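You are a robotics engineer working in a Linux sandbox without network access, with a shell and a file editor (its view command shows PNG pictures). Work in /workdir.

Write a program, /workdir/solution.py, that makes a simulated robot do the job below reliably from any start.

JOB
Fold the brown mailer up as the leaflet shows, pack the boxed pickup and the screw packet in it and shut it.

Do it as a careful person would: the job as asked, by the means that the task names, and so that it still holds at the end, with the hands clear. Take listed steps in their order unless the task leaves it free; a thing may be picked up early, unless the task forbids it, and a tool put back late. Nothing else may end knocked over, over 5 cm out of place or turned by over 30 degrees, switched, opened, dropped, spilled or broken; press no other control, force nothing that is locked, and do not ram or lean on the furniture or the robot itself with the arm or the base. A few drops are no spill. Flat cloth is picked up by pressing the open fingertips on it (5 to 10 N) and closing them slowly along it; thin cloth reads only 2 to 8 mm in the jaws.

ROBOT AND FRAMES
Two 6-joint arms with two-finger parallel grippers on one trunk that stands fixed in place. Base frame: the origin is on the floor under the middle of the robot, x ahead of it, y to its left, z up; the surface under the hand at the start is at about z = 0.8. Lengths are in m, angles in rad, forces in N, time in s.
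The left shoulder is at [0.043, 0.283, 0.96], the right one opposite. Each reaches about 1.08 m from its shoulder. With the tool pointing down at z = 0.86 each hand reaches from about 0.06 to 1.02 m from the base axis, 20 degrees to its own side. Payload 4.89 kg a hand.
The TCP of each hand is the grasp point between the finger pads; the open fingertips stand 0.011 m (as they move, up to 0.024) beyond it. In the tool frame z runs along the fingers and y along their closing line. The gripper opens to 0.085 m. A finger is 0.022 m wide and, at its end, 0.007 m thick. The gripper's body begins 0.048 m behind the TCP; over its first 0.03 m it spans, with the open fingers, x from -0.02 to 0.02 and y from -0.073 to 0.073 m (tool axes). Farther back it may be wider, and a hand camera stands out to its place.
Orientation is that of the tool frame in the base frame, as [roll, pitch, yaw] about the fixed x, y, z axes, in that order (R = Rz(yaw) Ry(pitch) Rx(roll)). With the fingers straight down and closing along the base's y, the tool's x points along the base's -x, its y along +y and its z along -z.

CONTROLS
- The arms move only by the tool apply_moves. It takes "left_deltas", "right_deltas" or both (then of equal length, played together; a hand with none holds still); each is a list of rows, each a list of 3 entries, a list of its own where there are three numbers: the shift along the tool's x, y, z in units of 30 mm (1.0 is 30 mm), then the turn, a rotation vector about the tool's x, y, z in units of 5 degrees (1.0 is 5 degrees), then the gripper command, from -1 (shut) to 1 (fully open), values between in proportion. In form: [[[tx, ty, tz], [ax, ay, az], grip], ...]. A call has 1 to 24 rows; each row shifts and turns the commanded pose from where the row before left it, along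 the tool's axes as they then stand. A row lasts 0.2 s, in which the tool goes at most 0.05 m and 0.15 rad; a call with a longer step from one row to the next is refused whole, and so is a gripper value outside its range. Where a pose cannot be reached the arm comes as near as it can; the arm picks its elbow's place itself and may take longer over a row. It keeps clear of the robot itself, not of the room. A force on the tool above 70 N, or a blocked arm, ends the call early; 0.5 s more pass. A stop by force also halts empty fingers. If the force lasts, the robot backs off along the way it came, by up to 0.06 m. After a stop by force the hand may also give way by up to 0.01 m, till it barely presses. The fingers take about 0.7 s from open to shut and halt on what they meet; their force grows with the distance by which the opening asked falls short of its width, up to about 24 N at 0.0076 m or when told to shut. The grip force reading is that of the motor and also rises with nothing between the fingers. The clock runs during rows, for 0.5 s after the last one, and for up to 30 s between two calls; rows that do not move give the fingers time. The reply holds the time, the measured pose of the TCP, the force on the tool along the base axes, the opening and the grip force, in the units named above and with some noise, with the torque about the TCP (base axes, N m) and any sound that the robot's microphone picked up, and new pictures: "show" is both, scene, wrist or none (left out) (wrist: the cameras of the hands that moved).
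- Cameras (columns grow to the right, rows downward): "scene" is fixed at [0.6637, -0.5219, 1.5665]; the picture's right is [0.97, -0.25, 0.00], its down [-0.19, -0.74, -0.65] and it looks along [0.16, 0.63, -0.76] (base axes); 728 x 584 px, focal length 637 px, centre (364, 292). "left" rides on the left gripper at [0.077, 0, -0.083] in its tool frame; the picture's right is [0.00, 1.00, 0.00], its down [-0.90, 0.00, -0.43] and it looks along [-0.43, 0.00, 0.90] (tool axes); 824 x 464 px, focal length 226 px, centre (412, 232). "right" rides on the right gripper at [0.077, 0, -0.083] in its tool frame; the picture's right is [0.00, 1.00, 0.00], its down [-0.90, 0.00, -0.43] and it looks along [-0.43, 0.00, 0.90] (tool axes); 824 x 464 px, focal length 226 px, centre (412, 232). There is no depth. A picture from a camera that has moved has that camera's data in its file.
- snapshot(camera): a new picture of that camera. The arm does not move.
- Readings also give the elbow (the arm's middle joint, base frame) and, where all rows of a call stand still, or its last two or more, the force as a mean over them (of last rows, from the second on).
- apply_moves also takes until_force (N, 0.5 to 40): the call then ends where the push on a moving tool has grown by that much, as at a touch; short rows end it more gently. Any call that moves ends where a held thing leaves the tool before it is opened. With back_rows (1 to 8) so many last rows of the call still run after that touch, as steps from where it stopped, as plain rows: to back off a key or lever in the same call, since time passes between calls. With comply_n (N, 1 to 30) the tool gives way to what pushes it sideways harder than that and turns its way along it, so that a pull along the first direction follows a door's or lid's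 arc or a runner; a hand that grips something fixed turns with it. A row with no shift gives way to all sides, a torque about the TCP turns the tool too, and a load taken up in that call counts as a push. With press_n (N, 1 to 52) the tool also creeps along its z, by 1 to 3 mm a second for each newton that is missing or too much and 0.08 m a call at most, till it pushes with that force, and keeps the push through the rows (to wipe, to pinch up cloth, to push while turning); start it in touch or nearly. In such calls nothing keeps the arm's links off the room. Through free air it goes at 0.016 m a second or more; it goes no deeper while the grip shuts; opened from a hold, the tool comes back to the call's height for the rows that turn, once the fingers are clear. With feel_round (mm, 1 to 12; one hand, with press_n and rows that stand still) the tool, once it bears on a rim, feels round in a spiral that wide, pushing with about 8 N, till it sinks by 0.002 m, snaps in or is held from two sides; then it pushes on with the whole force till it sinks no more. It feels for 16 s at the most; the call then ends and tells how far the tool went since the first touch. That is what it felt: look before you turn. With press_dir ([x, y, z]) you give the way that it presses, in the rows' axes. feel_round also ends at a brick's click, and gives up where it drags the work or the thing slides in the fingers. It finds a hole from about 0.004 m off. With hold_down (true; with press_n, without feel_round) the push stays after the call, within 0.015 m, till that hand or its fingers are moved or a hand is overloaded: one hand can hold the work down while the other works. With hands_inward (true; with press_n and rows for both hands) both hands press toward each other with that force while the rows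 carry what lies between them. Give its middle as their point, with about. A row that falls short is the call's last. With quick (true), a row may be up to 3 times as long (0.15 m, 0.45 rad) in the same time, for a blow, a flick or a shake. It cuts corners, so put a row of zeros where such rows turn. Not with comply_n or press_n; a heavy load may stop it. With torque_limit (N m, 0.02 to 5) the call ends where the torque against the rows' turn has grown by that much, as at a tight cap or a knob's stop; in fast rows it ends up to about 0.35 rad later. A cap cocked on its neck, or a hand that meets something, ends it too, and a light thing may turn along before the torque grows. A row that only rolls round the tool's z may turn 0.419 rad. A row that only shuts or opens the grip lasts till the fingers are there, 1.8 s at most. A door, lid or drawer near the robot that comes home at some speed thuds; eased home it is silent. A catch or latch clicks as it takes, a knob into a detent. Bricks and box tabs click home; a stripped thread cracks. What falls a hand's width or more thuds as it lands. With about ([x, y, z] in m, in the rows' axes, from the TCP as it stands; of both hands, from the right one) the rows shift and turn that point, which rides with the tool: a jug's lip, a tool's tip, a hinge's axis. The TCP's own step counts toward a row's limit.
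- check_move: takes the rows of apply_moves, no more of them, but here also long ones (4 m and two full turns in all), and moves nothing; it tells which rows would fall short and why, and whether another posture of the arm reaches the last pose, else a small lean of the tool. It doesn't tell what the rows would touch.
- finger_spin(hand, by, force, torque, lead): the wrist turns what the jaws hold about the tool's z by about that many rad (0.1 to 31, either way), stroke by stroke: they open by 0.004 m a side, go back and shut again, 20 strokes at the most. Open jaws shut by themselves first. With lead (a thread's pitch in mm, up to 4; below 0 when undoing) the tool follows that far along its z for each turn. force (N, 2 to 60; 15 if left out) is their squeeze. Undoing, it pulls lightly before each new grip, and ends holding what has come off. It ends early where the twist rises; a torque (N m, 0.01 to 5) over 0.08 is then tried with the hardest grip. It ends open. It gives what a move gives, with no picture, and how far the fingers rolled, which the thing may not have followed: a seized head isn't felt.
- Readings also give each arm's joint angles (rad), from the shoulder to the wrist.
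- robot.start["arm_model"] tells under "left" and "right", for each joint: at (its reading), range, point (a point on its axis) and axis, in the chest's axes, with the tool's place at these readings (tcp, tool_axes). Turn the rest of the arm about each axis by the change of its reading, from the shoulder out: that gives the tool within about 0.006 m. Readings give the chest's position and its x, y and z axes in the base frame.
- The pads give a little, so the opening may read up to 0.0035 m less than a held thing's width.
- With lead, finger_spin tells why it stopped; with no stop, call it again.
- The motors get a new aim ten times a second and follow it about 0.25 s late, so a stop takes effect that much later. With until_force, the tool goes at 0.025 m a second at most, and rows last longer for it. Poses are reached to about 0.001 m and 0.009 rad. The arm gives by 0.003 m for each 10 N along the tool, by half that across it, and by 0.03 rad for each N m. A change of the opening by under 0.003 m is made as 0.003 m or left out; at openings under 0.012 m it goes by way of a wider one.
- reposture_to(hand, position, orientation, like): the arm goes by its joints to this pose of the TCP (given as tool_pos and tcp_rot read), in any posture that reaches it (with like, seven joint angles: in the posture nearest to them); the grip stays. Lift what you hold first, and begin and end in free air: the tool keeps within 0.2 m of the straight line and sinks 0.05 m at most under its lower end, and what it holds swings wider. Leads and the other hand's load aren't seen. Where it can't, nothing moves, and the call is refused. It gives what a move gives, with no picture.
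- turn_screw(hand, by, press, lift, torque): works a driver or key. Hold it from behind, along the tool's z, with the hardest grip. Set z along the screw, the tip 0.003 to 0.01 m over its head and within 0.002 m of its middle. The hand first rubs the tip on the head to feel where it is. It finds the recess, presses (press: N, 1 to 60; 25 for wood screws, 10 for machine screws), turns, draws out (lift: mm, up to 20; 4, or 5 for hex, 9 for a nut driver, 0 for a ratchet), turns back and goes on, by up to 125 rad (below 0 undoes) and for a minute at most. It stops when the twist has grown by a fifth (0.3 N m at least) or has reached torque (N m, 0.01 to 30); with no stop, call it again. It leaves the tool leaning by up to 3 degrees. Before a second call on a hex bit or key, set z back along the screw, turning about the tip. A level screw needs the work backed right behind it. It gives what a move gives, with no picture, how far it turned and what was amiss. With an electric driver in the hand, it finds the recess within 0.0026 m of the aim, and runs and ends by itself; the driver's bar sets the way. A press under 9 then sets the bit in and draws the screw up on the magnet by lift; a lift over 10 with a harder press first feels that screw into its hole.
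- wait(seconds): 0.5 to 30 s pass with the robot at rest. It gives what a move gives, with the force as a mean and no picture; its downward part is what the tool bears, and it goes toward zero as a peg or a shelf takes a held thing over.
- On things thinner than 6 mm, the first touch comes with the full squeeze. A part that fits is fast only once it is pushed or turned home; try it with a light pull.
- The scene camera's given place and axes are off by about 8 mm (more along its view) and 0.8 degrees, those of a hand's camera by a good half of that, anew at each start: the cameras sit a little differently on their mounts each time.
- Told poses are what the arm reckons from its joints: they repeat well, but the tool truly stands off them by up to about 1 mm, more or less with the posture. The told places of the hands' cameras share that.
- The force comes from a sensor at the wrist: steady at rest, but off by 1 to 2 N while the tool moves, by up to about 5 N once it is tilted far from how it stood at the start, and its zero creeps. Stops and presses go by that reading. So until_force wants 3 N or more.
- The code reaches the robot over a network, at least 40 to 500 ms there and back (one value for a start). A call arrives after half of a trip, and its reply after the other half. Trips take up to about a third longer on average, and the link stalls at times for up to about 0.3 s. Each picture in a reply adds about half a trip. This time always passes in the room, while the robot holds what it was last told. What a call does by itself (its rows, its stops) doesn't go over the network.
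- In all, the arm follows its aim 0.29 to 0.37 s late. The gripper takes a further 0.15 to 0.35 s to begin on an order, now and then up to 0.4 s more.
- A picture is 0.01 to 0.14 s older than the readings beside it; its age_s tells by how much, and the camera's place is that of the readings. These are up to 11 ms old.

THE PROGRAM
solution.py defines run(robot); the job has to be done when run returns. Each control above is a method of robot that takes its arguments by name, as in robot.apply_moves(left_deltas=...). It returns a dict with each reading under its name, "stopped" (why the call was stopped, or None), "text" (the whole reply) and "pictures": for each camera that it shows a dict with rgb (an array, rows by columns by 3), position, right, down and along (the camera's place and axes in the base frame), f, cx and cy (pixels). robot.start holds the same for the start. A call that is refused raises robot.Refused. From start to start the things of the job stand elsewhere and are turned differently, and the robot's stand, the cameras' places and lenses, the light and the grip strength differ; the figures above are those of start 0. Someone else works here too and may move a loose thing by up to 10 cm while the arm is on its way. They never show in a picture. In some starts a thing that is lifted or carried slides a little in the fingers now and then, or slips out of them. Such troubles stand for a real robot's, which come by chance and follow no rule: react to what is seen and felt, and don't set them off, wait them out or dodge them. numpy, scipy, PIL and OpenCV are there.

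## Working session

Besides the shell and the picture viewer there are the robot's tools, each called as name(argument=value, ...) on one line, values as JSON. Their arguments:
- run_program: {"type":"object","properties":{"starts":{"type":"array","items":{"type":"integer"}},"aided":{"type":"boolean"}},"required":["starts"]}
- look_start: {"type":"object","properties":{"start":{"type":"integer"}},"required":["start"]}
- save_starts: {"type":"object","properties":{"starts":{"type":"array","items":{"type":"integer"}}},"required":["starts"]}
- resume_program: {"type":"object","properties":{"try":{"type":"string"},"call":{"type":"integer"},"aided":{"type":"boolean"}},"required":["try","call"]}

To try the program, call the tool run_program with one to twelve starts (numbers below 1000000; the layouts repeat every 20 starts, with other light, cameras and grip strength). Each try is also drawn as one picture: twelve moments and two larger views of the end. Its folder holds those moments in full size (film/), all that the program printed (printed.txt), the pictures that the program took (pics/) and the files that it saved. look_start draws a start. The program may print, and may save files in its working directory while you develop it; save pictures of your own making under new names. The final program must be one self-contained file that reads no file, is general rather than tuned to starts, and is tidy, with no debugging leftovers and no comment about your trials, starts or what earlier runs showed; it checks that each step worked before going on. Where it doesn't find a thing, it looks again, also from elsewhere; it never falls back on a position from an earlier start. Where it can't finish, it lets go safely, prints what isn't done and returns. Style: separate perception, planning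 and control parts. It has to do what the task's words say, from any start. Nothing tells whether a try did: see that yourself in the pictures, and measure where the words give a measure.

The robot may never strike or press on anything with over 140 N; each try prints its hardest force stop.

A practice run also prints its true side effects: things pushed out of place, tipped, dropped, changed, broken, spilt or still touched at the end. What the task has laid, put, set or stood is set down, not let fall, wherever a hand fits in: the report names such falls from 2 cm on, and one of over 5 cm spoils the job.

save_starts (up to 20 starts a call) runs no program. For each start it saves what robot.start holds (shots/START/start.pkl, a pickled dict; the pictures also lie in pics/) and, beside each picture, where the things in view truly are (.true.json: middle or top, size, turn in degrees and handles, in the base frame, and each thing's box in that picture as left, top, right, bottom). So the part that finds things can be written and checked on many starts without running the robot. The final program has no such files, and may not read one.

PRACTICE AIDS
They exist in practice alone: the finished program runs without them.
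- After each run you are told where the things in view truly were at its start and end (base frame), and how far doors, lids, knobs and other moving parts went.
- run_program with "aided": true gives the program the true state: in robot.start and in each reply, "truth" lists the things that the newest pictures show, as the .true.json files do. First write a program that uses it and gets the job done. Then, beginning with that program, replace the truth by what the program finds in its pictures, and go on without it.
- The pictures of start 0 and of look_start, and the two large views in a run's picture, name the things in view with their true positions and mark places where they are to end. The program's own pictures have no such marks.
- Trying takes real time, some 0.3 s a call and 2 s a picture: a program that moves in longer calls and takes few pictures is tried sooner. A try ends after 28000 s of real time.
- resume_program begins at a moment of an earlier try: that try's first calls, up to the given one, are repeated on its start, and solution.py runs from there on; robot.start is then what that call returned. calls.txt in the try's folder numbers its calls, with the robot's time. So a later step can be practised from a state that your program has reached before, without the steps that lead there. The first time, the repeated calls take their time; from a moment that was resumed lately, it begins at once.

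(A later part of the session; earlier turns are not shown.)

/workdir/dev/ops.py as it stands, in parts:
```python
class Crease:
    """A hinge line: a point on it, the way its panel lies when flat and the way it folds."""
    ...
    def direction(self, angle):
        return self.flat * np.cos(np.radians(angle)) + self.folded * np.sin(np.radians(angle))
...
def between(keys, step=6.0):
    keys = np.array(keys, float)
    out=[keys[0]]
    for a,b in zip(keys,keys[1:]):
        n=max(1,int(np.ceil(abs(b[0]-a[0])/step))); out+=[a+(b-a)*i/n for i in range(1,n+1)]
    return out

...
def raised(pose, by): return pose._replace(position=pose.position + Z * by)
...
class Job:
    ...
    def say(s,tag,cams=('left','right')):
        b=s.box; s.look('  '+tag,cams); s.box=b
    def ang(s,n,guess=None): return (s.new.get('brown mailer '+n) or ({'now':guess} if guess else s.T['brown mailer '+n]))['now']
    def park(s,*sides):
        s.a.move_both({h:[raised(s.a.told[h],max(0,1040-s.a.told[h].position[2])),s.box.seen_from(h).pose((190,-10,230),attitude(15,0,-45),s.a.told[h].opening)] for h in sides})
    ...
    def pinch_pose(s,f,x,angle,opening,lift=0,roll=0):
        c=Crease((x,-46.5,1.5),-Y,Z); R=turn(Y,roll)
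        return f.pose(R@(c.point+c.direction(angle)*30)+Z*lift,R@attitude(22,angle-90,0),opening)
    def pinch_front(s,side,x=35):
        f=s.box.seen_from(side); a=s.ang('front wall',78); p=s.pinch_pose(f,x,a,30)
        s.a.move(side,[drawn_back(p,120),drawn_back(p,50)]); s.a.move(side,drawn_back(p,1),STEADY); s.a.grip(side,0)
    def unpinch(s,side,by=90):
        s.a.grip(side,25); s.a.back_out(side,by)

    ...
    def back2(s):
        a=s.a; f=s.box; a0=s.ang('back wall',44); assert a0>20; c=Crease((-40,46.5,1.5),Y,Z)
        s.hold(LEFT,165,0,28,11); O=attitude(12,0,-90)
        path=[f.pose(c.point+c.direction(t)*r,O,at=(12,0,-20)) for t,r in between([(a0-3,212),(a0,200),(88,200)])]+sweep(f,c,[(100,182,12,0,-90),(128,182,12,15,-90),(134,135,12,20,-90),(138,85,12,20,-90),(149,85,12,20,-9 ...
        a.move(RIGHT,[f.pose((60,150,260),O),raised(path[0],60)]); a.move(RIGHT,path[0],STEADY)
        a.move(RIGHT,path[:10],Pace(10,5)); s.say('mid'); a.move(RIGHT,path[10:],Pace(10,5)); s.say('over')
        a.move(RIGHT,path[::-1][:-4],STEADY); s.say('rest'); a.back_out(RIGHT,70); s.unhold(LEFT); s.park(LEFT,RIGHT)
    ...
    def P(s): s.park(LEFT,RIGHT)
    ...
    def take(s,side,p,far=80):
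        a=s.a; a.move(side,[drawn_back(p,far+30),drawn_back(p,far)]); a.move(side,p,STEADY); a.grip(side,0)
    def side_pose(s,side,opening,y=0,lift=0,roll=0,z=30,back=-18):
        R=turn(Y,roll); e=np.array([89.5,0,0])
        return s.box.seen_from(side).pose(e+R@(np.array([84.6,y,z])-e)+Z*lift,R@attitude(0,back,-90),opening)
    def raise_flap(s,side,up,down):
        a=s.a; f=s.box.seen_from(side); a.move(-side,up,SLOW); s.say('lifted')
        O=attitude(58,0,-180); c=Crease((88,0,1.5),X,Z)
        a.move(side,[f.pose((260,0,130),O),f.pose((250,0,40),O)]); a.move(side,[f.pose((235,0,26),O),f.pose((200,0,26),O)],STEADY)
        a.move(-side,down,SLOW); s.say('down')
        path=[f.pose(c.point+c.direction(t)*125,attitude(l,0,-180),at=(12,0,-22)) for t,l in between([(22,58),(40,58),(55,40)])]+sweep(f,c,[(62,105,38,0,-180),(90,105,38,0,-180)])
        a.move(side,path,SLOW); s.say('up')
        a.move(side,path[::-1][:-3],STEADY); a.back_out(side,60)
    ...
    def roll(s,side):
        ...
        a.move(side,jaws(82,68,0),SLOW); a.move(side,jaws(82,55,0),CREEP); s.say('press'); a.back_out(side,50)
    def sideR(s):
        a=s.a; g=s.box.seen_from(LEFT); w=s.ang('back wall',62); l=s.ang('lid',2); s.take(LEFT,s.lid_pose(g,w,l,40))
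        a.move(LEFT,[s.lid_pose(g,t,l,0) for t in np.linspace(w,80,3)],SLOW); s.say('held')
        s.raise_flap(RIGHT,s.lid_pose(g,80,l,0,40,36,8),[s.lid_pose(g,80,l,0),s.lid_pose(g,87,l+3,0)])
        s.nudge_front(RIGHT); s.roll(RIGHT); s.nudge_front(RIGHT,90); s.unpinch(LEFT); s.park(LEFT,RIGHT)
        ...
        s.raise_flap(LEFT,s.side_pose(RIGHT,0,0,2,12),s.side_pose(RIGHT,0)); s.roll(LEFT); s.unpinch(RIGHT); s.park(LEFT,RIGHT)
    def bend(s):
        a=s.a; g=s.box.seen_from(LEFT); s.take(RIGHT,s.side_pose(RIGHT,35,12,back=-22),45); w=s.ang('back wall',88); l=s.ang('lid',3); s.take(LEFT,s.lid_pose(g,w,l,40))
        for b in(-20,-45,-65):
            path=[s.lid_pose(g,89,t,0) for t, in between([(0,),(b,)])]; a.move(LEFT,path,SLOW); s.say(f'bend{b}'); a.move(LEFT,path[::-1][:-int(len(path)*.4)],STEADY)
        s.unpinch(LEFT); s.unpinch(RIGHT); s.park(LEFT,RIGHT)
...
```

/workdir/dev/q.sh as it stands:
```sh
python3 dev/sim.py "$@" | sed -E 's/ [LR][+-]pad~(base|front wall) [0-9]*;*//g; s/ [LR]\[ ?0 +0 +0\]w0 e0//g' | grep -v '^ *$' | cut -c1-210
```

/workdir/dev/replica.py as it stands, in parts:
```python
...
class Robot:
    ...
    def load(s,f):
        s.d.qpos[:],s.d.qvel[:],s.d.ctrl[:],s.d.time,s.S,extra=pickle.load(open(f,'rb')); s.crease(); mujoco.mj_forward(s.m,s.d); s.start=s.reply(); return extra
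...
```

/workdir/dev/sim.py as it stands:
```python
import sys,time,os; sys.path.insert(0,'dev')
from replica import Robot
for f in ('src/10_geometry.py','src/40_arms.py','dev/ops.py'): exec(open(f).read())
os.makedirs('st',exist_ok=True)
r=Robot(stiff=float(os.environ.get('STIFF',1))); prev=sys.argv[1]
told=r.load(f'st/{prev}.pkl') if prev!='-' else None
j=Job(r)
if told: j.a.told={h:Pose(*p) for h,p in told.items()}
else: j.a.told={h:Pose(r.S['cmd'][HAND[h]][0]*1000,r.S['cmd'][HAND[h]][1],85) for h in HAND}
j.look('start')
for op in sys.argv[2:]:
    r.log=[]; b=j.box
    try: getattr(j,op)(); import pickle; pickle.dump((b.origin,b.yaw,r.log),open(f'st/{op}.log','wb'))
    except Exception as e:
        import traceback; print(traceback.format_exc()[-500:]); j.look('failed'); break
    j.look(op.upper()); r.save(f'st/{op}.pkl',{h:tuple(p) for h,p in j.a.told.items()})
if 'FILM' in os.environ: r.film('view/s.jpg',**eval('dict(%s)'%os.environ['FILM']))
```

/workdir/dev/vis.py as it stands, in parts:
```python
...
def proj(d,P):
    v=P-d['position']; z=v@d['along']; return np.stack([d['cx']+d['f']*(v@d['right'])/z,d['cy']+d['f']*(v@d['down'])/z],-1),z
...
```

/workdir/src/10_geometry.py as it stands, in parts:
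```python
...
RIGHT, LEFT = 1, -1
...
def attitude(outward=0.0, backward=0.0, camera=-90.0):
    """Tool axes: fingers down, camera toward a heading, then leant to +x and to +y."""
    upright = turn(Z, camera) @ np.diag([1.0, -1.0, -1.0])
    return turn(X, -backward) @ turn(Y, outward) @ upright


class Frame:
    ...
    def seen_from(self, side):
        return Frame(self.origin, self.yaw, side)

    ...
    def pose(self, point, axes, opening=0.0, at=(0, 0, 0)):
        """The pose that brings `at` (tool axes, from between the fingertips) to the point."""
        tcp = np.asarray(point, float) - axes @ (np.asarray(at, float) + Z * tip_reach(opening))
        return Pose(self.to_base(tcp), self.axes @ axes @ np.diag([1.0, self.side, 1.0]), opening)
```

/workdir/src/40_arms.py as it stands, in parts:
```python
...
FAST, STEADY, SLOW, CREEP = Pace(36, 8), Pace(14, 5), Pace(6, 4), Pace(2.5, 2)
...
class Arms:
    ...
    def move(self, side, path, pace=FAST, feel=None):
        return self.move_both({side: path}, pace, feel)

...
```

```bash
cd /workdir && cat dev/kin.py dev/reach.py dev/vis.py; ls st; ls shots/0 shots/0/pics
```

```text
import numpy as np,pickle
from scipy.spatial.transform import Rotation as Rot
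_st,_told,AM,_out=pickle.load(open('/workdir/runs/017_start13/checks.pkl','rb'))
IDX=[0,1,3,4,5,6]
M={h:{k:np.array(v,float) for k,v in AM[h].items()} for h in('left','right')}
def rod(a,t):
    K=np.array([[0,-a[2],a[1]],[a[2],0,-a[0]],[-a[1],a[0],0]]); return np.eye(3)+np.sin(t)*K+(1-np.cos(t))*K@K
def fk(h,q):
    m=M[h]; R=np.eye(3); t=np.array([0,0,.96]); P=[];A=[]
    for i,k in enumerate(IDX):
        a=m['axis'][k]/np.linalg.norm(m['axis'][k]); p=m['point'][k]; P.append(R@p+t); A.append(R@a); r=rod(a,q[i]-m['at'][k]); t=t+R@(p-r@p); R=R@r
    return R@m['tcp']+t,R@m['tool_axes'].T,np.array(P),np.array(A)
def ik(h,q,p,R):
    q=q.copy()
    for _ in range(12):
        t,r,P,A=fk(h,q); e=np.r_[p-t,Rot.from_matrix(R@r.T).as_rotvec()]
        if abs(e).max()<2e-4: break
        J=np.r_[np.cross(A,t-P).T,A.T]; q+=np.clip(np.linalg.solve(J.T@J+1e-5*np.eye(6),J.T@e),-.3,.3)
    return q,abs(e).max()
def caps(h,q):
    t,R,P,A=fk(h,q); n=(P[1]-P[0]); n/=np.linalg.norm(n); z=np.array([0,0,1.]); up=P[2]+.131*n; w=(P[5]-P[4])/.1; x,y,tz=R.T
    return {'base':(P[0]-.1*z,P[0]+.02*z,.06),'sh':(P[1]-.1*n,P[1]+.02*n,.06),'upper':(P[1],P[1]+(up-P[1])*.94,.05),'elbow':(P[2]+.02*n,P[2]+.14*n,.055),'fore':(P[2],P[3],.038),
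      'w1':(P[3]-.02*n,P[3]+.12*n,.04),'w2':(P[4]-.01*w,P[4]+.11*w,.04),'w3':(P[5]-.02*tz,t-.11*tz,.04),'knuckle':(t-.068*tz-.055*y,t-.068*tz+.055*y,.018),'fingers':(t-.06*tz,t,.018),'cam':(t+.083*x-.096*tz,t-.05*x-.11*tz,.022)}
def sd(a,b):
    u=a[1]-a[0];v=b[1]-b[0];w=a[0]-b[0];A=u@u;B=u@v;C=v@v;D=u@w;E=v@w;n=A*C-B*B
    s=np.clip((B*E-C*D)/n,0,1) if n>1e-12 else 0; t=np.clip((B*s+E)/C,0,1); s=np.clip((B*t-D)/A,0,1)
    return np.linalg.norm(w+s*u-t*v)-a[2]-b[2]
FAR=['w1','w2','w3','knuckle','fingers','cam']
def body(h,q):
    c=caps(h,q); D={(a,b):sd(c[a],c[b]) for a in FAR for b in('base','sh','upper')}; D.update({(a,'fore'):sd(c[a],c['fore']) for a in FAR[3:]})
    for a in FAR:
        D[a,'plate']=min(np.linalg.norm(np.maximum([p[0]-.16,p[2]-.797],0)) for p in c[a][:2])-c[a][2]
        D[a,'pole']=sd(c[a],(np.array([-.05,0,.8]),np.array([-.05,0,1.6]),.02))
    k=min(D,key=D.get); return D[k],k
def other(ql,qr):
    a=caps('left',ql);b=caps('right',qr); D={(i,j):sd(a[i],b[j]) for i in FAR+['fore','elbow'] for j in FAR+['fore','elbow']}; k=min(D,key=D.get); return D[k],k
def limits(h,q):
    r=M[h]['range'][IDX]; m=np.minimum(q-r[:,0],r[:,1]-q); return m.min(),int(m.argmin())
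Q0={h:np.array(_st[h+'_joint angles'])[IDX] for h in M}
def follow(h,q,p,R):
    t,r,_,_=fk(h,q); v=Rot.from_matrix(r.T@R).as_rotvec(); n=int(max(np.linalg.norm(v)/.3,np.linalg.norm(p-t)/.08))+1
    for i in range(1,n+1): q,e=ik(h,q,t+(p-t)*i/n,r@Rot.from_rotvec(v*i/n).as_matrix())
    return q,e
if __name__=='__main__':
    H={1:'right',-1:'left'}; rows={1:[],2:[]}
    for P,t in _out:
        Q={H[s]:follow(H[s],Q0[H[s]],p[0]/1e3,p[1])[0] for s,p in P.items()}
        d=body(*list(Q.items())[0]) if len(P)==1 else other(Q['left'],Q['right']); rows[len(P)].append((round(d[0]*1e3),'short' in t,d[1]))
    for k,r in rows.items():
        r.sort(); print('ok lowest',[(a,c) for a,b,c in r if not b][:9]); print('bad highest',[(a,c) for a,b,c in r if b][-16:])
import sys,pickle,numpy as np; sys.path.insert(0,'dev')
from kin import *
for op in sys.argv[1:]:
    o,yaw,log=pickle.load(open(f'st/{op}.log','rb')); log=log[::3]; line=[]; oth=(9,)
    for x in (.30,.36,.42,.48,.55,.62):
        w=(9,)
        for a in(-14,14):
            T=rod([0,0,1],np.radians(a-90-yaw)); Q=dict(Q0); last={}
            for i,(B,_) in enumerate(log):
                for h in Q:
                    if h in last and np.allclose(last[h],B[h][0]): continue
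                    last[h]=B[h][0]; Q[h],e=follow(h,Q[h],T@(B[h][0]-o/1e3)+[x,0,.8],T@B[h][1]); d,k=body(h,Q[h]); l,j=limits(h,Q[h])
                    if l<.1: d,k=l/10-.01,('joint',str(j))
                    if e>.003: d,k=-.099,('reach',)
                    if i>4: w=min(w,(d,h[0],a,i*3,'-'.join(k)))
                if x==.48: d,k=other(Q['left'],Q['right']); oth=min(oth,(d,i*3,k))
        line.append(f"{x}:"+('ok' if w[0]>.045 else f"{w[0]*1e3:.0f}({w[1]}{w[2]:+d} #{w[3]} {w[4]})"))
    print(op,len(log)*3,*line,'| other %.0f'%(oth[0]*1e3),oth[1:])
import cv2,json,numpy as np,glob,sys
def load(p):
    d=json.load(open(p[:-4]+'.json')); d={k:np.array(v) for k,v in d.items()}; d['rgb']=cv2.imread(p)[:,:,::-1].copy(); return d
def proj(d,P):
    v=P-d['position']; z=v@d['along']; return np.stack([d['cx']+d['f']*(v@d['right'])/z,d['cy']+d['f']*(v@d['down'])/z],-1),z
def rect(d,c,yaw,xr,yr,res,z=0.803):
    a=np.radians(yaw); X,Y=np.meshgrid(np.arange(xr[0],xr[1],res),np.arange(yr[1],yr[0],-res))
    P=np.stack([c[0]+np.cos(a)*X-np.sin(a)*Y,c[1]+np.sin(a)*X+np.cos(a)*Y,X*0+z],-1)
    uv,zz=proj(d,P); uv[zz<0]=-9
    return cv2.remap(d['rgb'],(uv[...,0]-.5).astype('f4'),(uv[...,1]-.5).astype('f4'),cv2.INTER_CUBIC)
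def sheet(files,out,cols=2,scale=1.0,gamma=0.8):
    ims=[]
    for f in files:
        im=cv2.imread(f); im=(255*(im/255.)**gamma).astype('u1'); im=cv2.resize(im,None,fx=scale,fy=scale,interpolation=cv2.INTER_AREA)
        cv2.putText(im,f.split('/')[-1][:-4],(4,16),0,.55,(0,255,255),1); ims.append(im)
    H=max(i.shape[0] for i in ims); W=max(i.shape[1] for i in ims); R=-(-len(ims)//cols)
    S=np.zeros((R*H,cols*W,3),'u1')
    for k,i in enumerate(ims): S[k//cols*H:k//cols*H+i.shape[0],k%cols*W:k%cols*W+i.shape[1]]=i
    cv2.imwrite(out,S)
back.pkl
back1.log
back1.pkl
back2.log
back2.pkl
bend.log
bend.pkl
carry.log
carry.pkl
earsL.log
earsL.pkl
earsR.log
earsR.pkl
front.log
front.pkl
liftR.log
liftR.pkl
rollR.log
rollR.pkl
sideL.log
sideL.pkl
sideR.log
sideR.pkl
shots/0:
pics
start.pkl

shots/0/pics:
000_left.json
000_left.png
000_left.true.json
000_right.json
000_right.png
000_right.true.json
000_scene.json
000_scene.png
000_scene.true.json
```

View /workdir/start0/pics/000_scene.png

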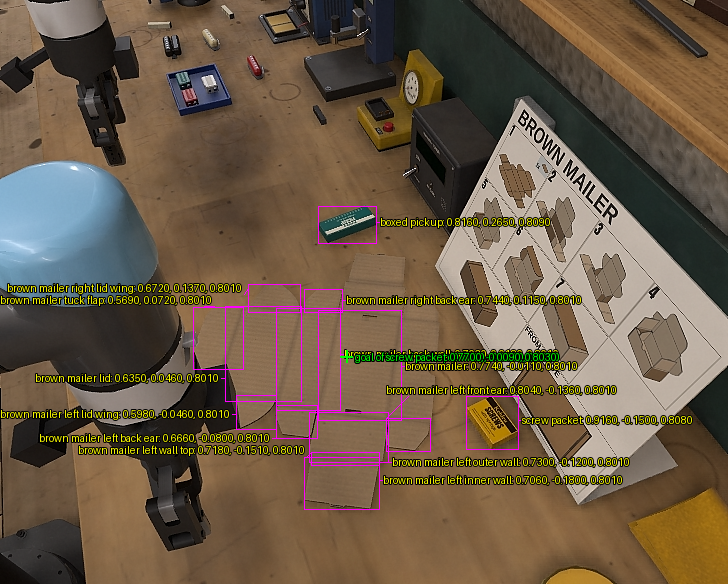

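```bash
cd /workdir && time sh dev/q.sh front back1 back2 2>&1 | tail -30; time python3 dev/reach.py front back1 back2 earsR earsL
```

```text
start #2 ([403, -1, 802], -87, 0) fw=77 lfe=-11 rfe=-11
  pinched #8 ([403, -1, 802], -87, 0) fw=77 lfe=-11 rfe=-11 L[0 0 0]w3 e0
  tilted #13 ([431, 0, 824], -87, 17) bw=-2 fw=54 lfe=-11 rfe=-11 L[0 1 0]w3 e0
  under #18 ([432, 2, 822], -86, 16) bw=-2 fw=53 lfe=-11 rfe=-11 L[0 1 0]w3 e0
  down #24 ([434, 1, 809], -86, 8) fw=77 lfe=-11 l=2 rfe=-11 L[0 0 0]w23 e0
       R+pad~tuck flap 1
  up #32 ([434, 1, 802], -86, 0) bw=91 fw=77 lfe=-11 l=10 rfe=-11 tf=3 L[ 0 -1 39]w0 e11 R[0 2 1]w0 e0
       R+pad~tuck flap 1; R-follower~tuck flap 3; R-pad~tuck flap 3
BACK1 #39 ([434, 2, 802], -86, 0) bw=35 fw=77 lfe=-11 rfe=-11
       R-follower~tuck flap 2
  mid #49 ([434, 1, 802], -86, 0) bw=76 fw=77 lfe=-11 l=8 rfe=-11 tf=3 L[ 1  0 40]w0 e11 R[0 1 0]w0 e0
       L+pad~left inner wall 23; L-pad~left inner wall 24; R+pad~tuck flap 1; R-pad~tuck flap 2
  over #54 ([432, 0, 802], -86, 0) bw=137 fw=77 lbe=-9 lfe=-11 l=25 rbe=-9 rfe=-11 L[ 1  0 40]w0 e11 R[ 0  4 11]w0 e3
       L+pad~left inner wall 24; L-pad~left inner wall 23; R+pad~tuck flap 1; R-pad~lid 11; R-pad~tuck flap 2
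  rest #59 ([432, 0, 802], -86, 0) bw=63 fw=77 lfe=-11 l=7 rfe=-11 L[ 0  0 40]w0 e11
       L+pad~left inner wall 22; L-pad~left inner wall 22; R-pad~lid 11; R-pad~tuck flap 1
BACK2 #65 ([432, -1, 802], -86, 0) bw=63 fw=77 lfe=-11 l=7 rfe=-11
       L+pad~left inner wall 20; L-pad~left inner wall 20
front 156 0.3:-5(r-14 #48 fingers-plate) 0.36:36(r+14 #48 cam-plate) 0.42:38(r-14 #48 cam-plate) 0.48:ok 0.55:ok 0.62:ok | other 39 (114, ('knuckle', 'knuckle'))
back1 189 0.3:-3(l-14 #30 joint-2) 0.36:25(l+14 #33 cam-fore) 0.42:38(l+14 #33 cam-fore) 0.48:-186(r+14 #186 joint-2) 0.55:-168(r+14 #186 joint-2) 0.62:-146(r+14 #186 joint-2) | other 76 (135, ('w2', 'fingers'))
back2 159 0.3:-14(l+14 #21 joint-2) 0.36:-1(l+14 #21 joint-2) 0.42:ok 0.48:ok 0.55:ok 0.62:-156(r+14 #156 joint-2) | other 62 (93, ('cam', 'knuckle'))
earsR 189 0.3:-99(r-14 #27 reach) 0.36:-28(r-14 #33 joint-2) 0.42:-15(r-14 #30 joint-2) 0.48:-0(r-14 #30 joint-2) 0.55:ok 0.62:ok | other 29 (141, ('cam', 'knuckle'))
earsL 192 0.3:-211(l+14 #129 joint-3) 0.36:-29(l+14 #33 joint-2) 0.42:-14(l+14 #30 joint-2) 0.48:-1(l+14 #30 joint-2) 0.55:ok 0.62:ok | other 26 (144, ('knuckle', 'cam'))
real	0m8.440s
user	0m8.496s
sys	0m0.069s

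real	0m6.592s
user	0m6.778s
sys	0m0.012s
```

```bash
cd /workdir && cat runs/018_start13/printed.txt | cut -c1-220 | head -70
```

```text
start #3 ([423, -40, 802], -99, 0) lfe=-2 l=3 rfe=-2 L[-1  0  0]w0 e0 R[0 0 0]w0 e0
P #7 ([423, -40, 802], -99, 0) lfe=-2 l=3 rfe=-2 L[0 0 0]w0 e0 R[ 1 -1  1]w0 e0
CARRY #18 ([529, -30, 801], -92, 0) lfe=-2 rfe=-2 L[0 0 1]w25 e1 R[ 0 -2  1]w0 e1
  ear #27 ([530, -30, 801], -92, 0) bw=70 fw=73 lfe=-2 l=3 rfe=163 L[-2 -5 23]w0 e10 R[2 1 0]w0 e2
  free #31 ([530, -30, 801], -92, 0) bw=70 fw=73 lfe=-2 l=3 rfe=86 L[-2 -5 23]w0 e10 R[0 0 1]w0 e1
  ear #37 ([533, -28, 801], -89, 0) bw=60 fw=73 lfe=-2 l=2 rbe=145 rfe=86 rlw=92 L[-5  2 21]w0 e11 R[ 3 -2  0]w0 e1
  free #41 ([533, -28, 801], -89, 0) bw=65 fw=73 lfe=-2 l=2 rbe=76 rfe=86 rlw=46 L[-5  2 22]w0 e11 R[0 0 1]w0 e0
EARSR #46 ([532, -28, 801], -89, 0) lfe=-2 rbe=76 rfe=86 rlw=46 L[1 0 0]w0 e1 R[0 0 1]w0 e1
  ear #55 ([532, -28, 801], -89, 0) bw=65 fw=73 lfe=166 l=2 rbe=76 rfe=86 rlw=46 L[-2  0  0]w0 e1 R[-1 -7 26]w0 e10
  free #59 ([532, -28, 801], -89, 0) bw=65 fw=72 lfe=87 l=2 rbe=76 rfe=86 rlw=46 L[0 1 0]w0 e1 R[-1 -7 26]w0 e10
  ear #65 ([535, -31, 801], -92, 0) bw=62 fw=72 lbe=148 lfe=87 llw=11 l=2 rbe=76 rfe=86 L[-1 -1  0]w0 e2 R[ 5  2 26]w0 e11
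  free #69 ([535, -30, 801], -92, 0) bw=62 fw=72 lbe=77 lfe=87 llw=11 l=2 rbe=76 rfe=86 L[1 1 0]w0 e1 R[ 5  2 26]w0 e11
EARSL #74 ([534, -30, 801], -92, 0) lbe=77 lfe=87 llw=11 rbe=76 rfe=86 rlw=46 L[1 0 1]w0 e1 R[0 0 1]w0 e1
  lifted #80 ([533, -30, 836], -92, 8) bw=61 fw=59 lbe=77 lfe=87 llw=11 l=2 rbe=76 rfe=86 rlw=46 L[-1  0  1]w3 e1 R[0 0 0]w0 e1
  under #84 ([533, -30, 836], -92, 8) bw=61 fw=59 lbe=77 lfe=87 llw=11 rbe=76 rfe=86 L[-1  1  1]w3 e1 R[ 0 -1  2]w0 e1
  down #87 ([533, -31, 802], -92, 0) bw=61 fw=78 lbe=77 lfe=87 rbe=76 rfe=86 riw=6 row=13 rwt=7 L[0 0 4]w3 e1 R[ 1 -1  2]w0 e1
  half #90 ([533, -31, 802], -92, 0) bw=61 fw=78 lbe=77 lfe=87 rbe=76 rfe=86 riw=6 rlw=46 row=51 rwt=7 L[-2 -1  7]w3 e1 R[ 2 -1  1]w0 e2
  up #93 ([533, -31, 802], -92, 0) bw=61 fw=78 lbe=77 lfe=87 rbe=89 rfe=89 riw=5 rlw=46 row=89 rwt=6 L[-1  0  7]w3 e1 R[ 1 -1  2]w0 e2
LIFTR #101 ([533, -31, 801], -92, 0) lbe=77 lfe=87 llw=11 rbe=76 rfe=86 rlw=46 row=42 L[0 0 0]w25 e1 R[1 0 0]w0 e1
  lean #110 ([531, -30, 802], -92, 0) bw=61 fw=78 lbe=77 lfe=87 rbe=97 rfe=107 riw=14 rlw=46 row=94 rwt=22 L[-2  0  1]w3 e2 R[2 0 1]w70 e2
  level #113 ([531, -31, 802], -92, 0) bw=61 fw=78 lbe=77 lfe=87 l=2 rbe=95 rfe=102 riw=12 rlw=46 row=93 rwt=75 L[-1  0  2]w3 e2 R[0 0 2]w70 e2
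  w62 #116 ([531, -30, 802], -92, 0) bw=61 fw=78 lbe=77 lfe=87 l=2 rbe=90 rfe=98 riw=27 rlw=46 row=90 rwt=84 L[-2  0  1]w3 e2 R[2 0 3]w63 e2
  w52 #119 ([531, -31, 802], -92, 0) bw=61 fw=78 lbe=77 lfe=87 l=2 rbe=90 rfe=96 riw=47 rlw=46 row=90 rwt=83 L[ 0 -1  1]w3 e2 R[1 0 2]w53 e2
  w37 #122 ([531, -31, 802], -92, 0) bw=61 fw=78 lbe=77 lfe=87 l=2 rbe=88 rfe=89 riw=66 rlw=46 row=88 rwt=83 L[-1  0  0]w3 e2 R[-1  0  2]w37 e2
  w23 #125 ([531, -31, 802], -92, 0) bw=61 fw=78 lbe=77 lfe=87 rbe=89 rfe=89 riw=84 rlw=46 row=89 rwt=82 L[ 1 -1  2]w3 e2 R[-1  0  1]w23 e2
  w9.8 #128 ([531, -31, 802], -92, 0) bw=61 fw=78 lbe=77 lfe=87 rbe=89 rfe=89 riw=109 rlw=46 row=90 rwt=71 L[2 1 1]w3 e2 R[-3  0  5]w9 e1
  shut #131 ([531, -31, 802], -92, 0) bw=61 fw=78 lbe=77 lfe=87 rbe=89 rfe=89 riw=109 rlw=46 row=90 rwt=72 L[3 0 0]w3 e2 R[-3  0  5]w9 e1
  open #134 ([531, -31, 802], -92, 0) bw=61 fw=78 lbe=77 lfe=87 rbe=89 rfe=89 riw=107 rlw=46 row=90 rwt=72 L[-1 -1  1]w3 e2 R[1 0 0]w24 e1
ROLLR #141 ([531, -31, 801], -92, 0) lbe=77 lfe=87 llw=11 rbe=89 rfe=89 riw=107 rlw=46 row=90 rwt=72 L[ 0 -1  0]w25 e1 R[0 0 0]w24 e2
[]
```

```bash
cd /workdir && grep -ihE "click|sound|thud|heard|microph" runs/*/printed.txt runs/*/calls.txt | cut -c1-200 | sort | uniq -c | head; for r in 019 020 021 022; do echo == $r; cut -c1-200 runs/${r}_start13/printed.txt | sed -E 's/ l[bf]e=[0-9]+//g; s/ [lr]lw=[0-9]+//g' | head -14; done; ls runs/022_start13 runs/022_start13/pics | head -40
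```

```text
== 019
start #3 ([531, -31, 802], -92, 0) bw=61 fw=78 rbe=89 rfe=89 riw=84 row=89 rwt=82 L[ 1 -1  2]w3 e0 R[-1  0  1]w23 e0
['stopped', 'text', 'time_s', 'chest position', 'chest axes', 'truth', 'pictures'] ht_elbow: [0.2101, -0.361, 1.3531]
right joints allow a turn about the tool's z of: [2.618, -3.316]
chest position: [-0.0, 0.0002, 0.96]
chest axes: [[1.0, 0.0, 0.0], [0.0, 1.0, 0.0], [0.0, 0.0, 1.0]]
  w10 #6 ([530, -31, 802], -93, 0) bw=61 fw=78 rbe=89 rfe=89 riw=109 row=90 rwt=71 L[ 0 -3  1]w3 e0 R[0 3 1]w9 e1
  press62 #13 ([531, -31, 802], -92, 0) bw=61 fw=78 l=2 rbe=89 rfe=89 riw=107 row=90 rwt=72 L[1 1 1]w3 e1 R[ 1 -1  3]w0 e2
  press59 #16 ([531, -31, 802], -92, 0) bw=61 fw=78 l=2 rbe=89 rfe=89 riw=103 row=90 rwt=76 L[0 1 1]w3 e1 R[ 2 -2  9]w0 e4
  press56 #19 ([531, -30, 802], -92, 0) bw=61 fw=78 l=2 rbe=89 rfe=90 riw=101 row=90 rwt=78 L[-1  1  1]w3 e1 R[ 2 -3 14]w0 e6
  press53 #22 ([531, -30, 802], -92, 0) bw=61 fw=78 l=2 rbe=89 rfe=90 riw=100 row=90 rwt=79 L[-1  2  1]w3 e1 R[ 2 -5 22]w0 e9
  off #25 ([531, -30, 802], -92, 0) bw=61 fw=78 l=2 rbe=89 rfe=89 riw=101 row=89 rwt=78 L[0 0 1]w3 e1 R[ 0 -1 -1]w0 e1
  fw90 #28 ([532, -31, 802], -92, 0) bw=61 fw=90 l=2 rbe=89 rfe=89 riw=101 row=90 rwt=78 L[0 0 3]w3 e1 R[ 0 -1 -1]w0 e1
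  fw98 #31 ([535, -31, 804], -92, 3) bw=61 fw=91 rbe=89 rfe=89 riw=101 row=90 rwt=78 L[ 0 -4 13]w4 e5 R[ 0 -1 -1]w0 e1
  fw106 #34 ([541, -31, 804], -91, 3) bw=61 fw=91 rbe=89 rfe=89 riw=101 row=90 rwt=78 L[ 3 -6 20]w7 e8 R[ 0  0 -1]w0 e1
== 020
start #3 ([539, -31, 801], -92, 0) bw=62 fw=91 rbe=89 rfe=89 riw=101 row=90 rwt=78 L[ 0 -1  0]w25 e0 R[ 1 -1 -1]w0 e0
X2 #8 ([539, -31, 801], -92, 0) rbe=89 rfe=89 riw=101 row=90 rwt=78 L[ 1 -1  1]w25 e15 R[0 0 0]w0 e1
  held #13 ([539, -31, 802], -92, 0) bw=62 fw=91 l=2 rbe=89 rfe=89 riw=102 row=90 rwt=78 L[ 0 -1  0]w25 e15 R[ 0 -1 -1]w10 e1
  push80 #18 ([539, -30, 802], -92, 0) bw=74 fw=91 l=10 rbe=89 rfe=89 riw=102 row=90 rwt=78 tf=2 L[-1  2  1]w0 e15 R[ 1 -1 -1]w10 e1
  back #21 ([539, -30, 802], -92, 0) bw=63 fw=91 l=-2 rbe=89 rfe=89 riw=103 row=90 rwt=78 L[0 1 3]w0 e14 R[ 0 -1 -1]w10 e1
  push90 #24 ([539, -30, 802], -92, 0) bw=75 fw=91 l=24 rbe=89 rfe=89 riw=103 row=90 rwt=78 tf=2 L[ 0  2 -1]w0 e15 R[ 1 -2  0]w10 e0
  back #27 ([539, -30, 802], -92, 0) bw=60 fw=91 l=2 rbe=89 rfe=89 riw=103 row=90 rwt=78 L[0 1 2]w0 e14 R[ 0 -1  0]w10 e1
  push96 #30 ([539, -30, 802], -92, 0) bw=75 fw=90 l=35 rbe=89 rfe=89 riw=103 row=90 rwt=78 tf=2 L[-1  2  0]w0 e16 R[ 1 -3  0]w10 e0
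  back #33 ([539, -31, 802], -92, 0) bw=74 fw=90 l=14 rbe=89 rfe=89 riw=103 row=90 rwt=77 L[0 0 0]w0 e15 R[ 1 -1  0]w10 e1
  push104 #37 ([536, -29, 803], -90, 1) bw=75 fw=90 l=42 rbe=90 rfe=89 riw=103 row=90 rwt=77 tf=11 L[1 7 1]w0 e14 R[ 0 -6  1]w10 e2
  back #41 ([539, -31, 802], -92, 0) bw=74 fw=90 l=20 rbe=89 rfe=89 riw=104 row=90 rwt=77 L[0 0 0]w0 e15 R[ 1 -1  1]w10 e1
  let go #45 ([539, -31, 801], -92, 0) bw=74 fw=90 l=20 rbe=89 rfe=89 riw=103 row=90 rwt=76 L[0 0 0]w0 e15 R[ 1 -1  0]w30 e1
X3 #50 ([539, -31, 801], -92, 0) l=20 riw=103 row=90 rwt=76 L[0 0 0]w0 e15 R[0 0 1]w30 e1
[]
== 021
start #3 ([393, -36, 802], -101, 0) fw=81 lfe=-2 rfe=-2 L[0 1 1]w0 e0 R[1 0 0]w0 e0
P #7 ([393, -36, 802], -101, 0) fw=81 lfe=-2 rfe=-2 L[0 0 0]w0 e1 R[0 0 1]w0 e1
  over140 #14 ([393, -36, 801], -101, 0) fw=136 lfe=-3 rfe=-3 L[-1 -5 27]w0 e10 R[-1 -3  3]w0 e2
  rest #17 ([394, -36, 801], -101, 0) fw=81 lfe=-2 rfe=-2 L[-1 -5 28]w0 e10 R[1 0 0]w0 e1
  over148 #20 ([394, -36, 801], -101, 0) fw=142 lfe=-15 rfe=-15 L[-1 -4 27]w0 e10 R[ 0 -7  7]w0 e3
  rest #23 ([394, -36, 801], -101, 0) fw=82 lfe=-3 rfe=-3 L[-2 -3 27]w0 e10 R[ 0 -1  0]w0 e2
  over156 #26 ([394, -37, 801], -101, 0) fw=148 lfe=-29 rfe=-29 L[-2 -2 26]w0 e11 R[  2 -11  13]w0 e5
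  rest #29 ([394, -37, 801], -101, 0) fw=84 lfe=-14 rfe=-14 L[-2 -3 28]w0 e11 R[ 1 -1  0]w0 e1
  over164 #32 ([394, -37, 801], -101, 0) fw=156 lfe=-60 rfe=-60 L[-1 -1 27]w0 e11 R[  1 -10  14]w0 e6
  rest #35 ([394, -37, 801], -101, 0) fw=88 lfe=-32 rfe=-32 L[-1 -2 27]w0 e11 R[ 1 -1  0]w0 e2
  over172 #38 ([394, -37, 801], -101, 0) fw=161 lfe=-78 rfe=-78 L[-1  0 26]w0 e11 R[  3 -11  17]w0 e6
  rest #41 ([394, -37, 801], -101, 0) fw=92 lfe=-38 rfe=-38 L[-2 -1 27]w0 e11 R[ 1 -1  0]w0 e2
X4 #46 ([394, -36, 802], -101, 0) fw=92 lfe=-38 rfe=-38 L[0 0 0]w0 e1 R[1 0 1]w0 e1
[]
== 022
start #3 ([539, -31, 801], -92, 0) rbe=89 rfe=89 riw=101 row=90 rwt=78 L[ 1 -1  1]w25 e0 R[0 0 0]w0 e0
  at #10 ([540, -31, 802], -92, 0) bw=62 fw=90 l=2 rbe=89 riw=101 row=90 rwt=78 L[0 0 0]w3 e1 R[0 0 2]w0 e0
  push74 #13 ([540, -31, 802], -92, 0) bw=73 fw=90 l=2 rbe=89 riw=101 row=90 rwt=78 L[1 0 0]w3 e1 R[0 1 1]w0 e1
  push80 #16 ([539, -31, 803], -92, 2) bw=74 fw=91 l=2 rbe=89 riw=101 row=90 rwt=78 L[ 0 -3  1]w3 e0 R[1 4 2]w0 e2
  push85 #19 ([539, -31, 803], -92, 2) bw=75 fw=91 l=2 rbe=90 riw=102 row=90 rwt=78 L[-2 -8  3]w3 e1 R[2 8 0]w0 e4
  push90 #22 ([537, -31, 804], -93, 3) bw=75 fw=91 l=2 rbe=90 riw=102 row=90 rwt=77 L[ -3 -14   4]w3 e3 R[ 3 14 -1]w0 e5
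  push95 #25 ([536, -32, 804], -93, 3) bw=76 fw=91 l=2 rbe=90 riw=104 row=90 rwt=75 L[ -4 -19   5]w3 e4 R[ 4 19 -2]w0 e8
  off #28 ([540, -31, 802], -92, 0) bw=79 fw=90 l=2 rbe=89 riw=104 row=90 rwt=75 L[0 0 1]w3 e1 R[0 0 2]w0 e1
X5 #35 ([540, -30, 801], -92, 0) fw=90 l=2 rbe=89 riw=104 row=90 rwt=75 L[-1  0  1]w25 e1 R[0 1 0]w0 e1
[]
runs/022_start13:
calls.txt
film
film.png
pics
printed.txt
solution.py

runs/022_start13/pics:
332_scene.json
332_scene.png
333_left.json
333_left.png
334_right.json
334_right.png
340_left.json
340_left.png
341_right.json
341_right.png
343_left.json
343_left.png
344_right.json
344_right.png
346_left.json
346_left.png
347_right.json
347_right.png
349_left.json
349_left.png
350_right.json
350_right.png
352_left.json
352_left.png
353_right.json
353_right.png
355_left.json
355_left.png
356_right.json
356_right.png
358_left.json
```

```bash
cd /workdir && python3 -c "
import json
T=json.load(open('shots/0/pics/000_scene.true.json'))
T=T if isinstance(T,list) else T.get('things',T)
for t in T:
    if any(k in t['name'] for k in('left inner','left wall top','tuck')) or t['name'] in('brown mailer','screw packet'): print(json.dumps(t)[:900])
"; ls runs/022_start13/film runs/019_start13/pics | grep -v json | tr '\n' ' '
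```

```text
{"name": "brown mailer", "centre": [0.774, -0.011, 0.801], "size": [0.176, 0.093, 0.003], "yaw": 68.0, "tilt": 0, "foot_top_z": [0.8, 0.803], "box": [318, 310, 401, 420]}
{"name": "screw packet", "centre": [0.916, -0.15, 0.808], "size": [0.06, 0.04, 0.016], "yaw": -76.0, "tilt": 0, "foot_top_z": [0.8, 0.816], "box": [466, 396, 518, 449]}
{"name": "brown mailer left inner wall", "centre": [0.706, -0.18, 0.801], "handles": [[0.698, -0.2, 0.801]], "moves": "turns", "axis": [-0.93, 0.37, 0.0], "pivot": [0.716, -0.154, 0.801], "now": -0.0, "shut_open": [90.0, 0.0], "box": [304, 457, 379, 509]}
{"name": "brown mailer tuck flap", "centre": [0.569, 0.072, 0.801], "handles": [[0.552, 0.079, 0.801]], "moves": "turns", "axis": [0.37, 0.93, 0.0], "pivot": [0.593, 0.062, 0.801], "now": -0.0, "shut_open": [90.0, 0.0], "box": [193, 307, 243, 369]}
{"name": "brown mailer left wall top", "centre": [0.718, -0.151, 0.801], "moves": "turns", "axis": [-0.93, 0.37, 0.0], "pivot": [0.719, -0.147, 0.801], "now": -0.0, "shut_open": [90.0, 0.0], "box": [311, 452, 379, 465]}
runs/019_start13/pics: 288_scene.png 289_left.png 290_right.png 292_left.png 293_right.png 299_left.png 300_right.png 302_left.png 303_right.png 305_left.png 306_right.png 308_left.png 309_right.png 311_left.png 312_right.png 314_left.png 315_right.png 317_left.png 318_right.png 320_left.png 321_right.png 324_scene.png 325_left.png 326_right.png  runs/022_start13/film: 00_460s.png 01_460s.png 02_468s.png 03_468s.png 04_468s.png 05_494s.png 06_494s.png 07_500s.png 08_500s.png 09_500s.png 10_500s.png 11_500s.png 
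```

```bash
cd /workdir && ls view | tr '\n' ' '; python3 -c "
import sys; sys.path.insert(0,'dev')
from vis import *
import numpy as np
out=[]
for f in ['runs/019_start13/pics/311_left.png','runs/019_start13/pics/292_left.png','runs/019_start13/pics/324_scene.png']:
    d=load(f); a=np.radians(-92); P=np.array([.531+np.cos(a)*.08,-.03+np.sin(a)*.08,.815]); uv,z=proj(d,P); u,v=uv.astype(int); r=int(d['f']*.075/z)
    im=cv2.getRectSubPix(d['rgb'],(2*r,2*r),(float(u),float(v))); out.append(cv2.resize((255*(im/255.)**.7).astype('u1'),(420,420),interpolation=cv2.INTER_CUBIC))
cv2.imwrite('view/a.png',np.hstack(out)[:,:,::-1])"
```

```text
a.jpg leaf.png s.jpg sc0.jpg sc12.jpg sc18.jpg sc6.jpg top.jpg 
```

View /workdir/view/a.png

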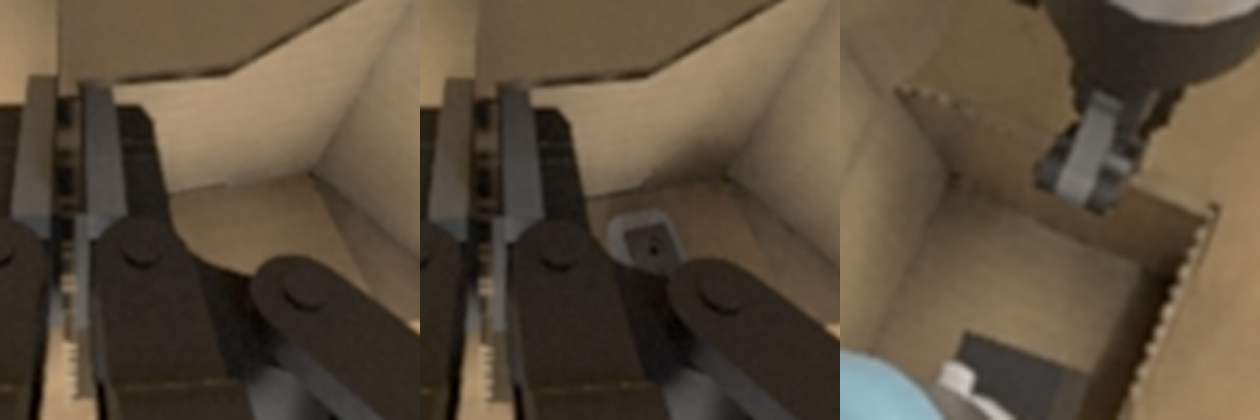

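```bash
cd /workdir && python3 - <<'E'
import re
t=open('dev/ops.py').read()
t=t.replace("(134,135,12,20,-90),(138,85,12,20,-90),(149,85,12,20,-90)])","(131,120,12,15,-90),(134,46,12,15,-90),(155,43,12,15,-90)])")
a=t.index("    def sideR(s):"); b=t.index("    def bend(s):")
t=t[:a]+'''    def nudge_back(s,side,to=98):
        a=s.a; f=s.box.seen_from(side); w=s.ang('back wall',72); c=Crease((45,46.5,1.5),Y,Z); O=attitude(15,0,-90)
        path=[f.pose(c.point+c.direction(t)*r,O,at=(12,0,-20)) for t,r in between([(w-8,200),(to,200)])]
        a.move(side,raised(path[0],60)); a.move(side,path,STEADY); s.say('nudge'); a.move(side,[path[0],raised(path[0],60)],STEADY)
    def sideR(s):
        a=s.a; g=s.box.seen_from(LEFT); fw=s.ang('front wall',78); s.pinch_front(LEFT); s.say('held')
        s.raise_flap(RIGHT,[s.pinch_pose(g,35,fw-9,0,15,4),s.pinch_pose(g,35,fw-18,0,36,8)],[s.pinch_pose(g,35,fw,0),s.pinch_pose(g,35,89,0)])
        s.park(RIGHT); s.nudge_back(RIGHT); s.park(RIGHT); s.roll(RIGHT); s.unpinch(LEFT); s.park(LEFT,RIGHT)
    def sideL(s):
        a=s.a; P=lambda w,*k:s.side_pose(RIGHT,w,-5,*k,z=35,back=-38); s.take(RIGHT,P(35),45); s.say('held'); s.nudge_back(LEFT,96); s.park(LEFT)
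        s.raise_flap(LEFT,P(0,2,12),P(0)); s.roll(LEFT); s.unpinch(RIGHT); s.park(LEFT,RIGHT)
'''+t[b:]
open('dev/ops.py','w').write(t)
E
sh dev/q.sh back1 back2 carry earsR earsL 2>&1 | tail -32
```

```text
start #2 ([434, 2, 802], -86, 0) bw=35 fw=77 lfe=-11 rfe=-11
  mid #12 ([434, 1, 802], -86, 0) bw=76 fw=77 lfe=-11 l=8 rfe=-11 tf=3 L[ 1  0 40]w0 e11 R[0 1 0]w0 e0
       L+pad~left inner wall 23; L-pad~left inner wall 24; R+pad~tuck flap 1; R-pad~tuck flap 1
  over #17 ([432, 0, 802], -86, 0) bw=149 fw=77 lbe=-65 lfe=-11 rbe=-65 rfe=-11 L[ 0  0 40]w0 e11 R[ 0  0 13]w0 e5
       L+pad~left inner wall 23; L-pad~left inner wall 23; R+pad~tuck flap 1; R-pad~back wall 33; R-pad~lid 8; R-pad~tuck flap 2
  rest #22 ([431, 0, 802], -87, 0) bw=77 fw=77 lbe=-31 lfe=-11 rbe=-31 rfe=-11 L[ 0  0 40]w0 e11
       L+pad~left inner wall 23; L-pad~left inner wall 22; R+pad~tuck flap 0; R-pad~back wall 11; R-pad~lid 5; R-pad~tuck flap 2
BACK2 #28 ([431, -1, 802], -87, 0) bw=75 fw=77 lbe=-30 lfe=-11 rbe=-30 rfe=-11
       L+pad~left inner wall 22; L-pad~left inner wall 21
CARRY #39 ([529, -30, 802], -92, 0) bw=75 fw=77 lbe=-28 lfe=-11 rbe=-28 rfe=-11 L[0 0 0]w23 e0
  ear #49 ([530, -29, 802], -92, 0) bw=77 fw=71 lbe=-30 lfe=-11 rbe=-31 rfe=163 L[-1  0 42]w0 e11 R[1 2 2]w0 e0
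       L-coupler~front wall 1; R+follower~right front ear 5; R+pad~right front ear 5
  ear #58 ([530, -29, 802], -92, 0) bw=80 fw=77 lbe=-31 lfe=-11 l=-4 rbe=-45 rfe=82 L[ 0 -1 40]w0 e11
       L+coupler~lid 3; R+follower~right front ear 2; R+pad~right back ear 12; R+pad~right front ear 3
EARSR #65 ([530, -30, 802], -92, 0) bw=75 fw=77 lbe=-30 lfe=-11 rbe=-31 rfe=82
       L+coupler~lid 3;
  ear #75 ([530, -31, 802], -92, 0) bw=78 fw=71 lbe=-31 lfe=163 rbe=-31 rfe=82 L[-1  2 -1]w0 e0 R[ 0 -2 13]w0 e11
       L-follower~left front ear 5; L-pad~left front ear 4; R+coupler~front wall 0;
  ear #84 ([531, -31, 802], -92, 0) bw=80 fw=77 lbe=-45 lfe=82 l=-3 rbe=-31 rfe=82 R[ 1  0 37]w0 e11
       L-follower~left front ear 1; L-pad~left back ear 12; L-pad~left front ear 3; R-coupler~lid 3;
EARSL #91 ([531, -30, 802], -93, 0) bw=75 fw=77 lbe=-30 lfe=82 rbe=-30 rfe=82
       R-coupler~lid 3;
```

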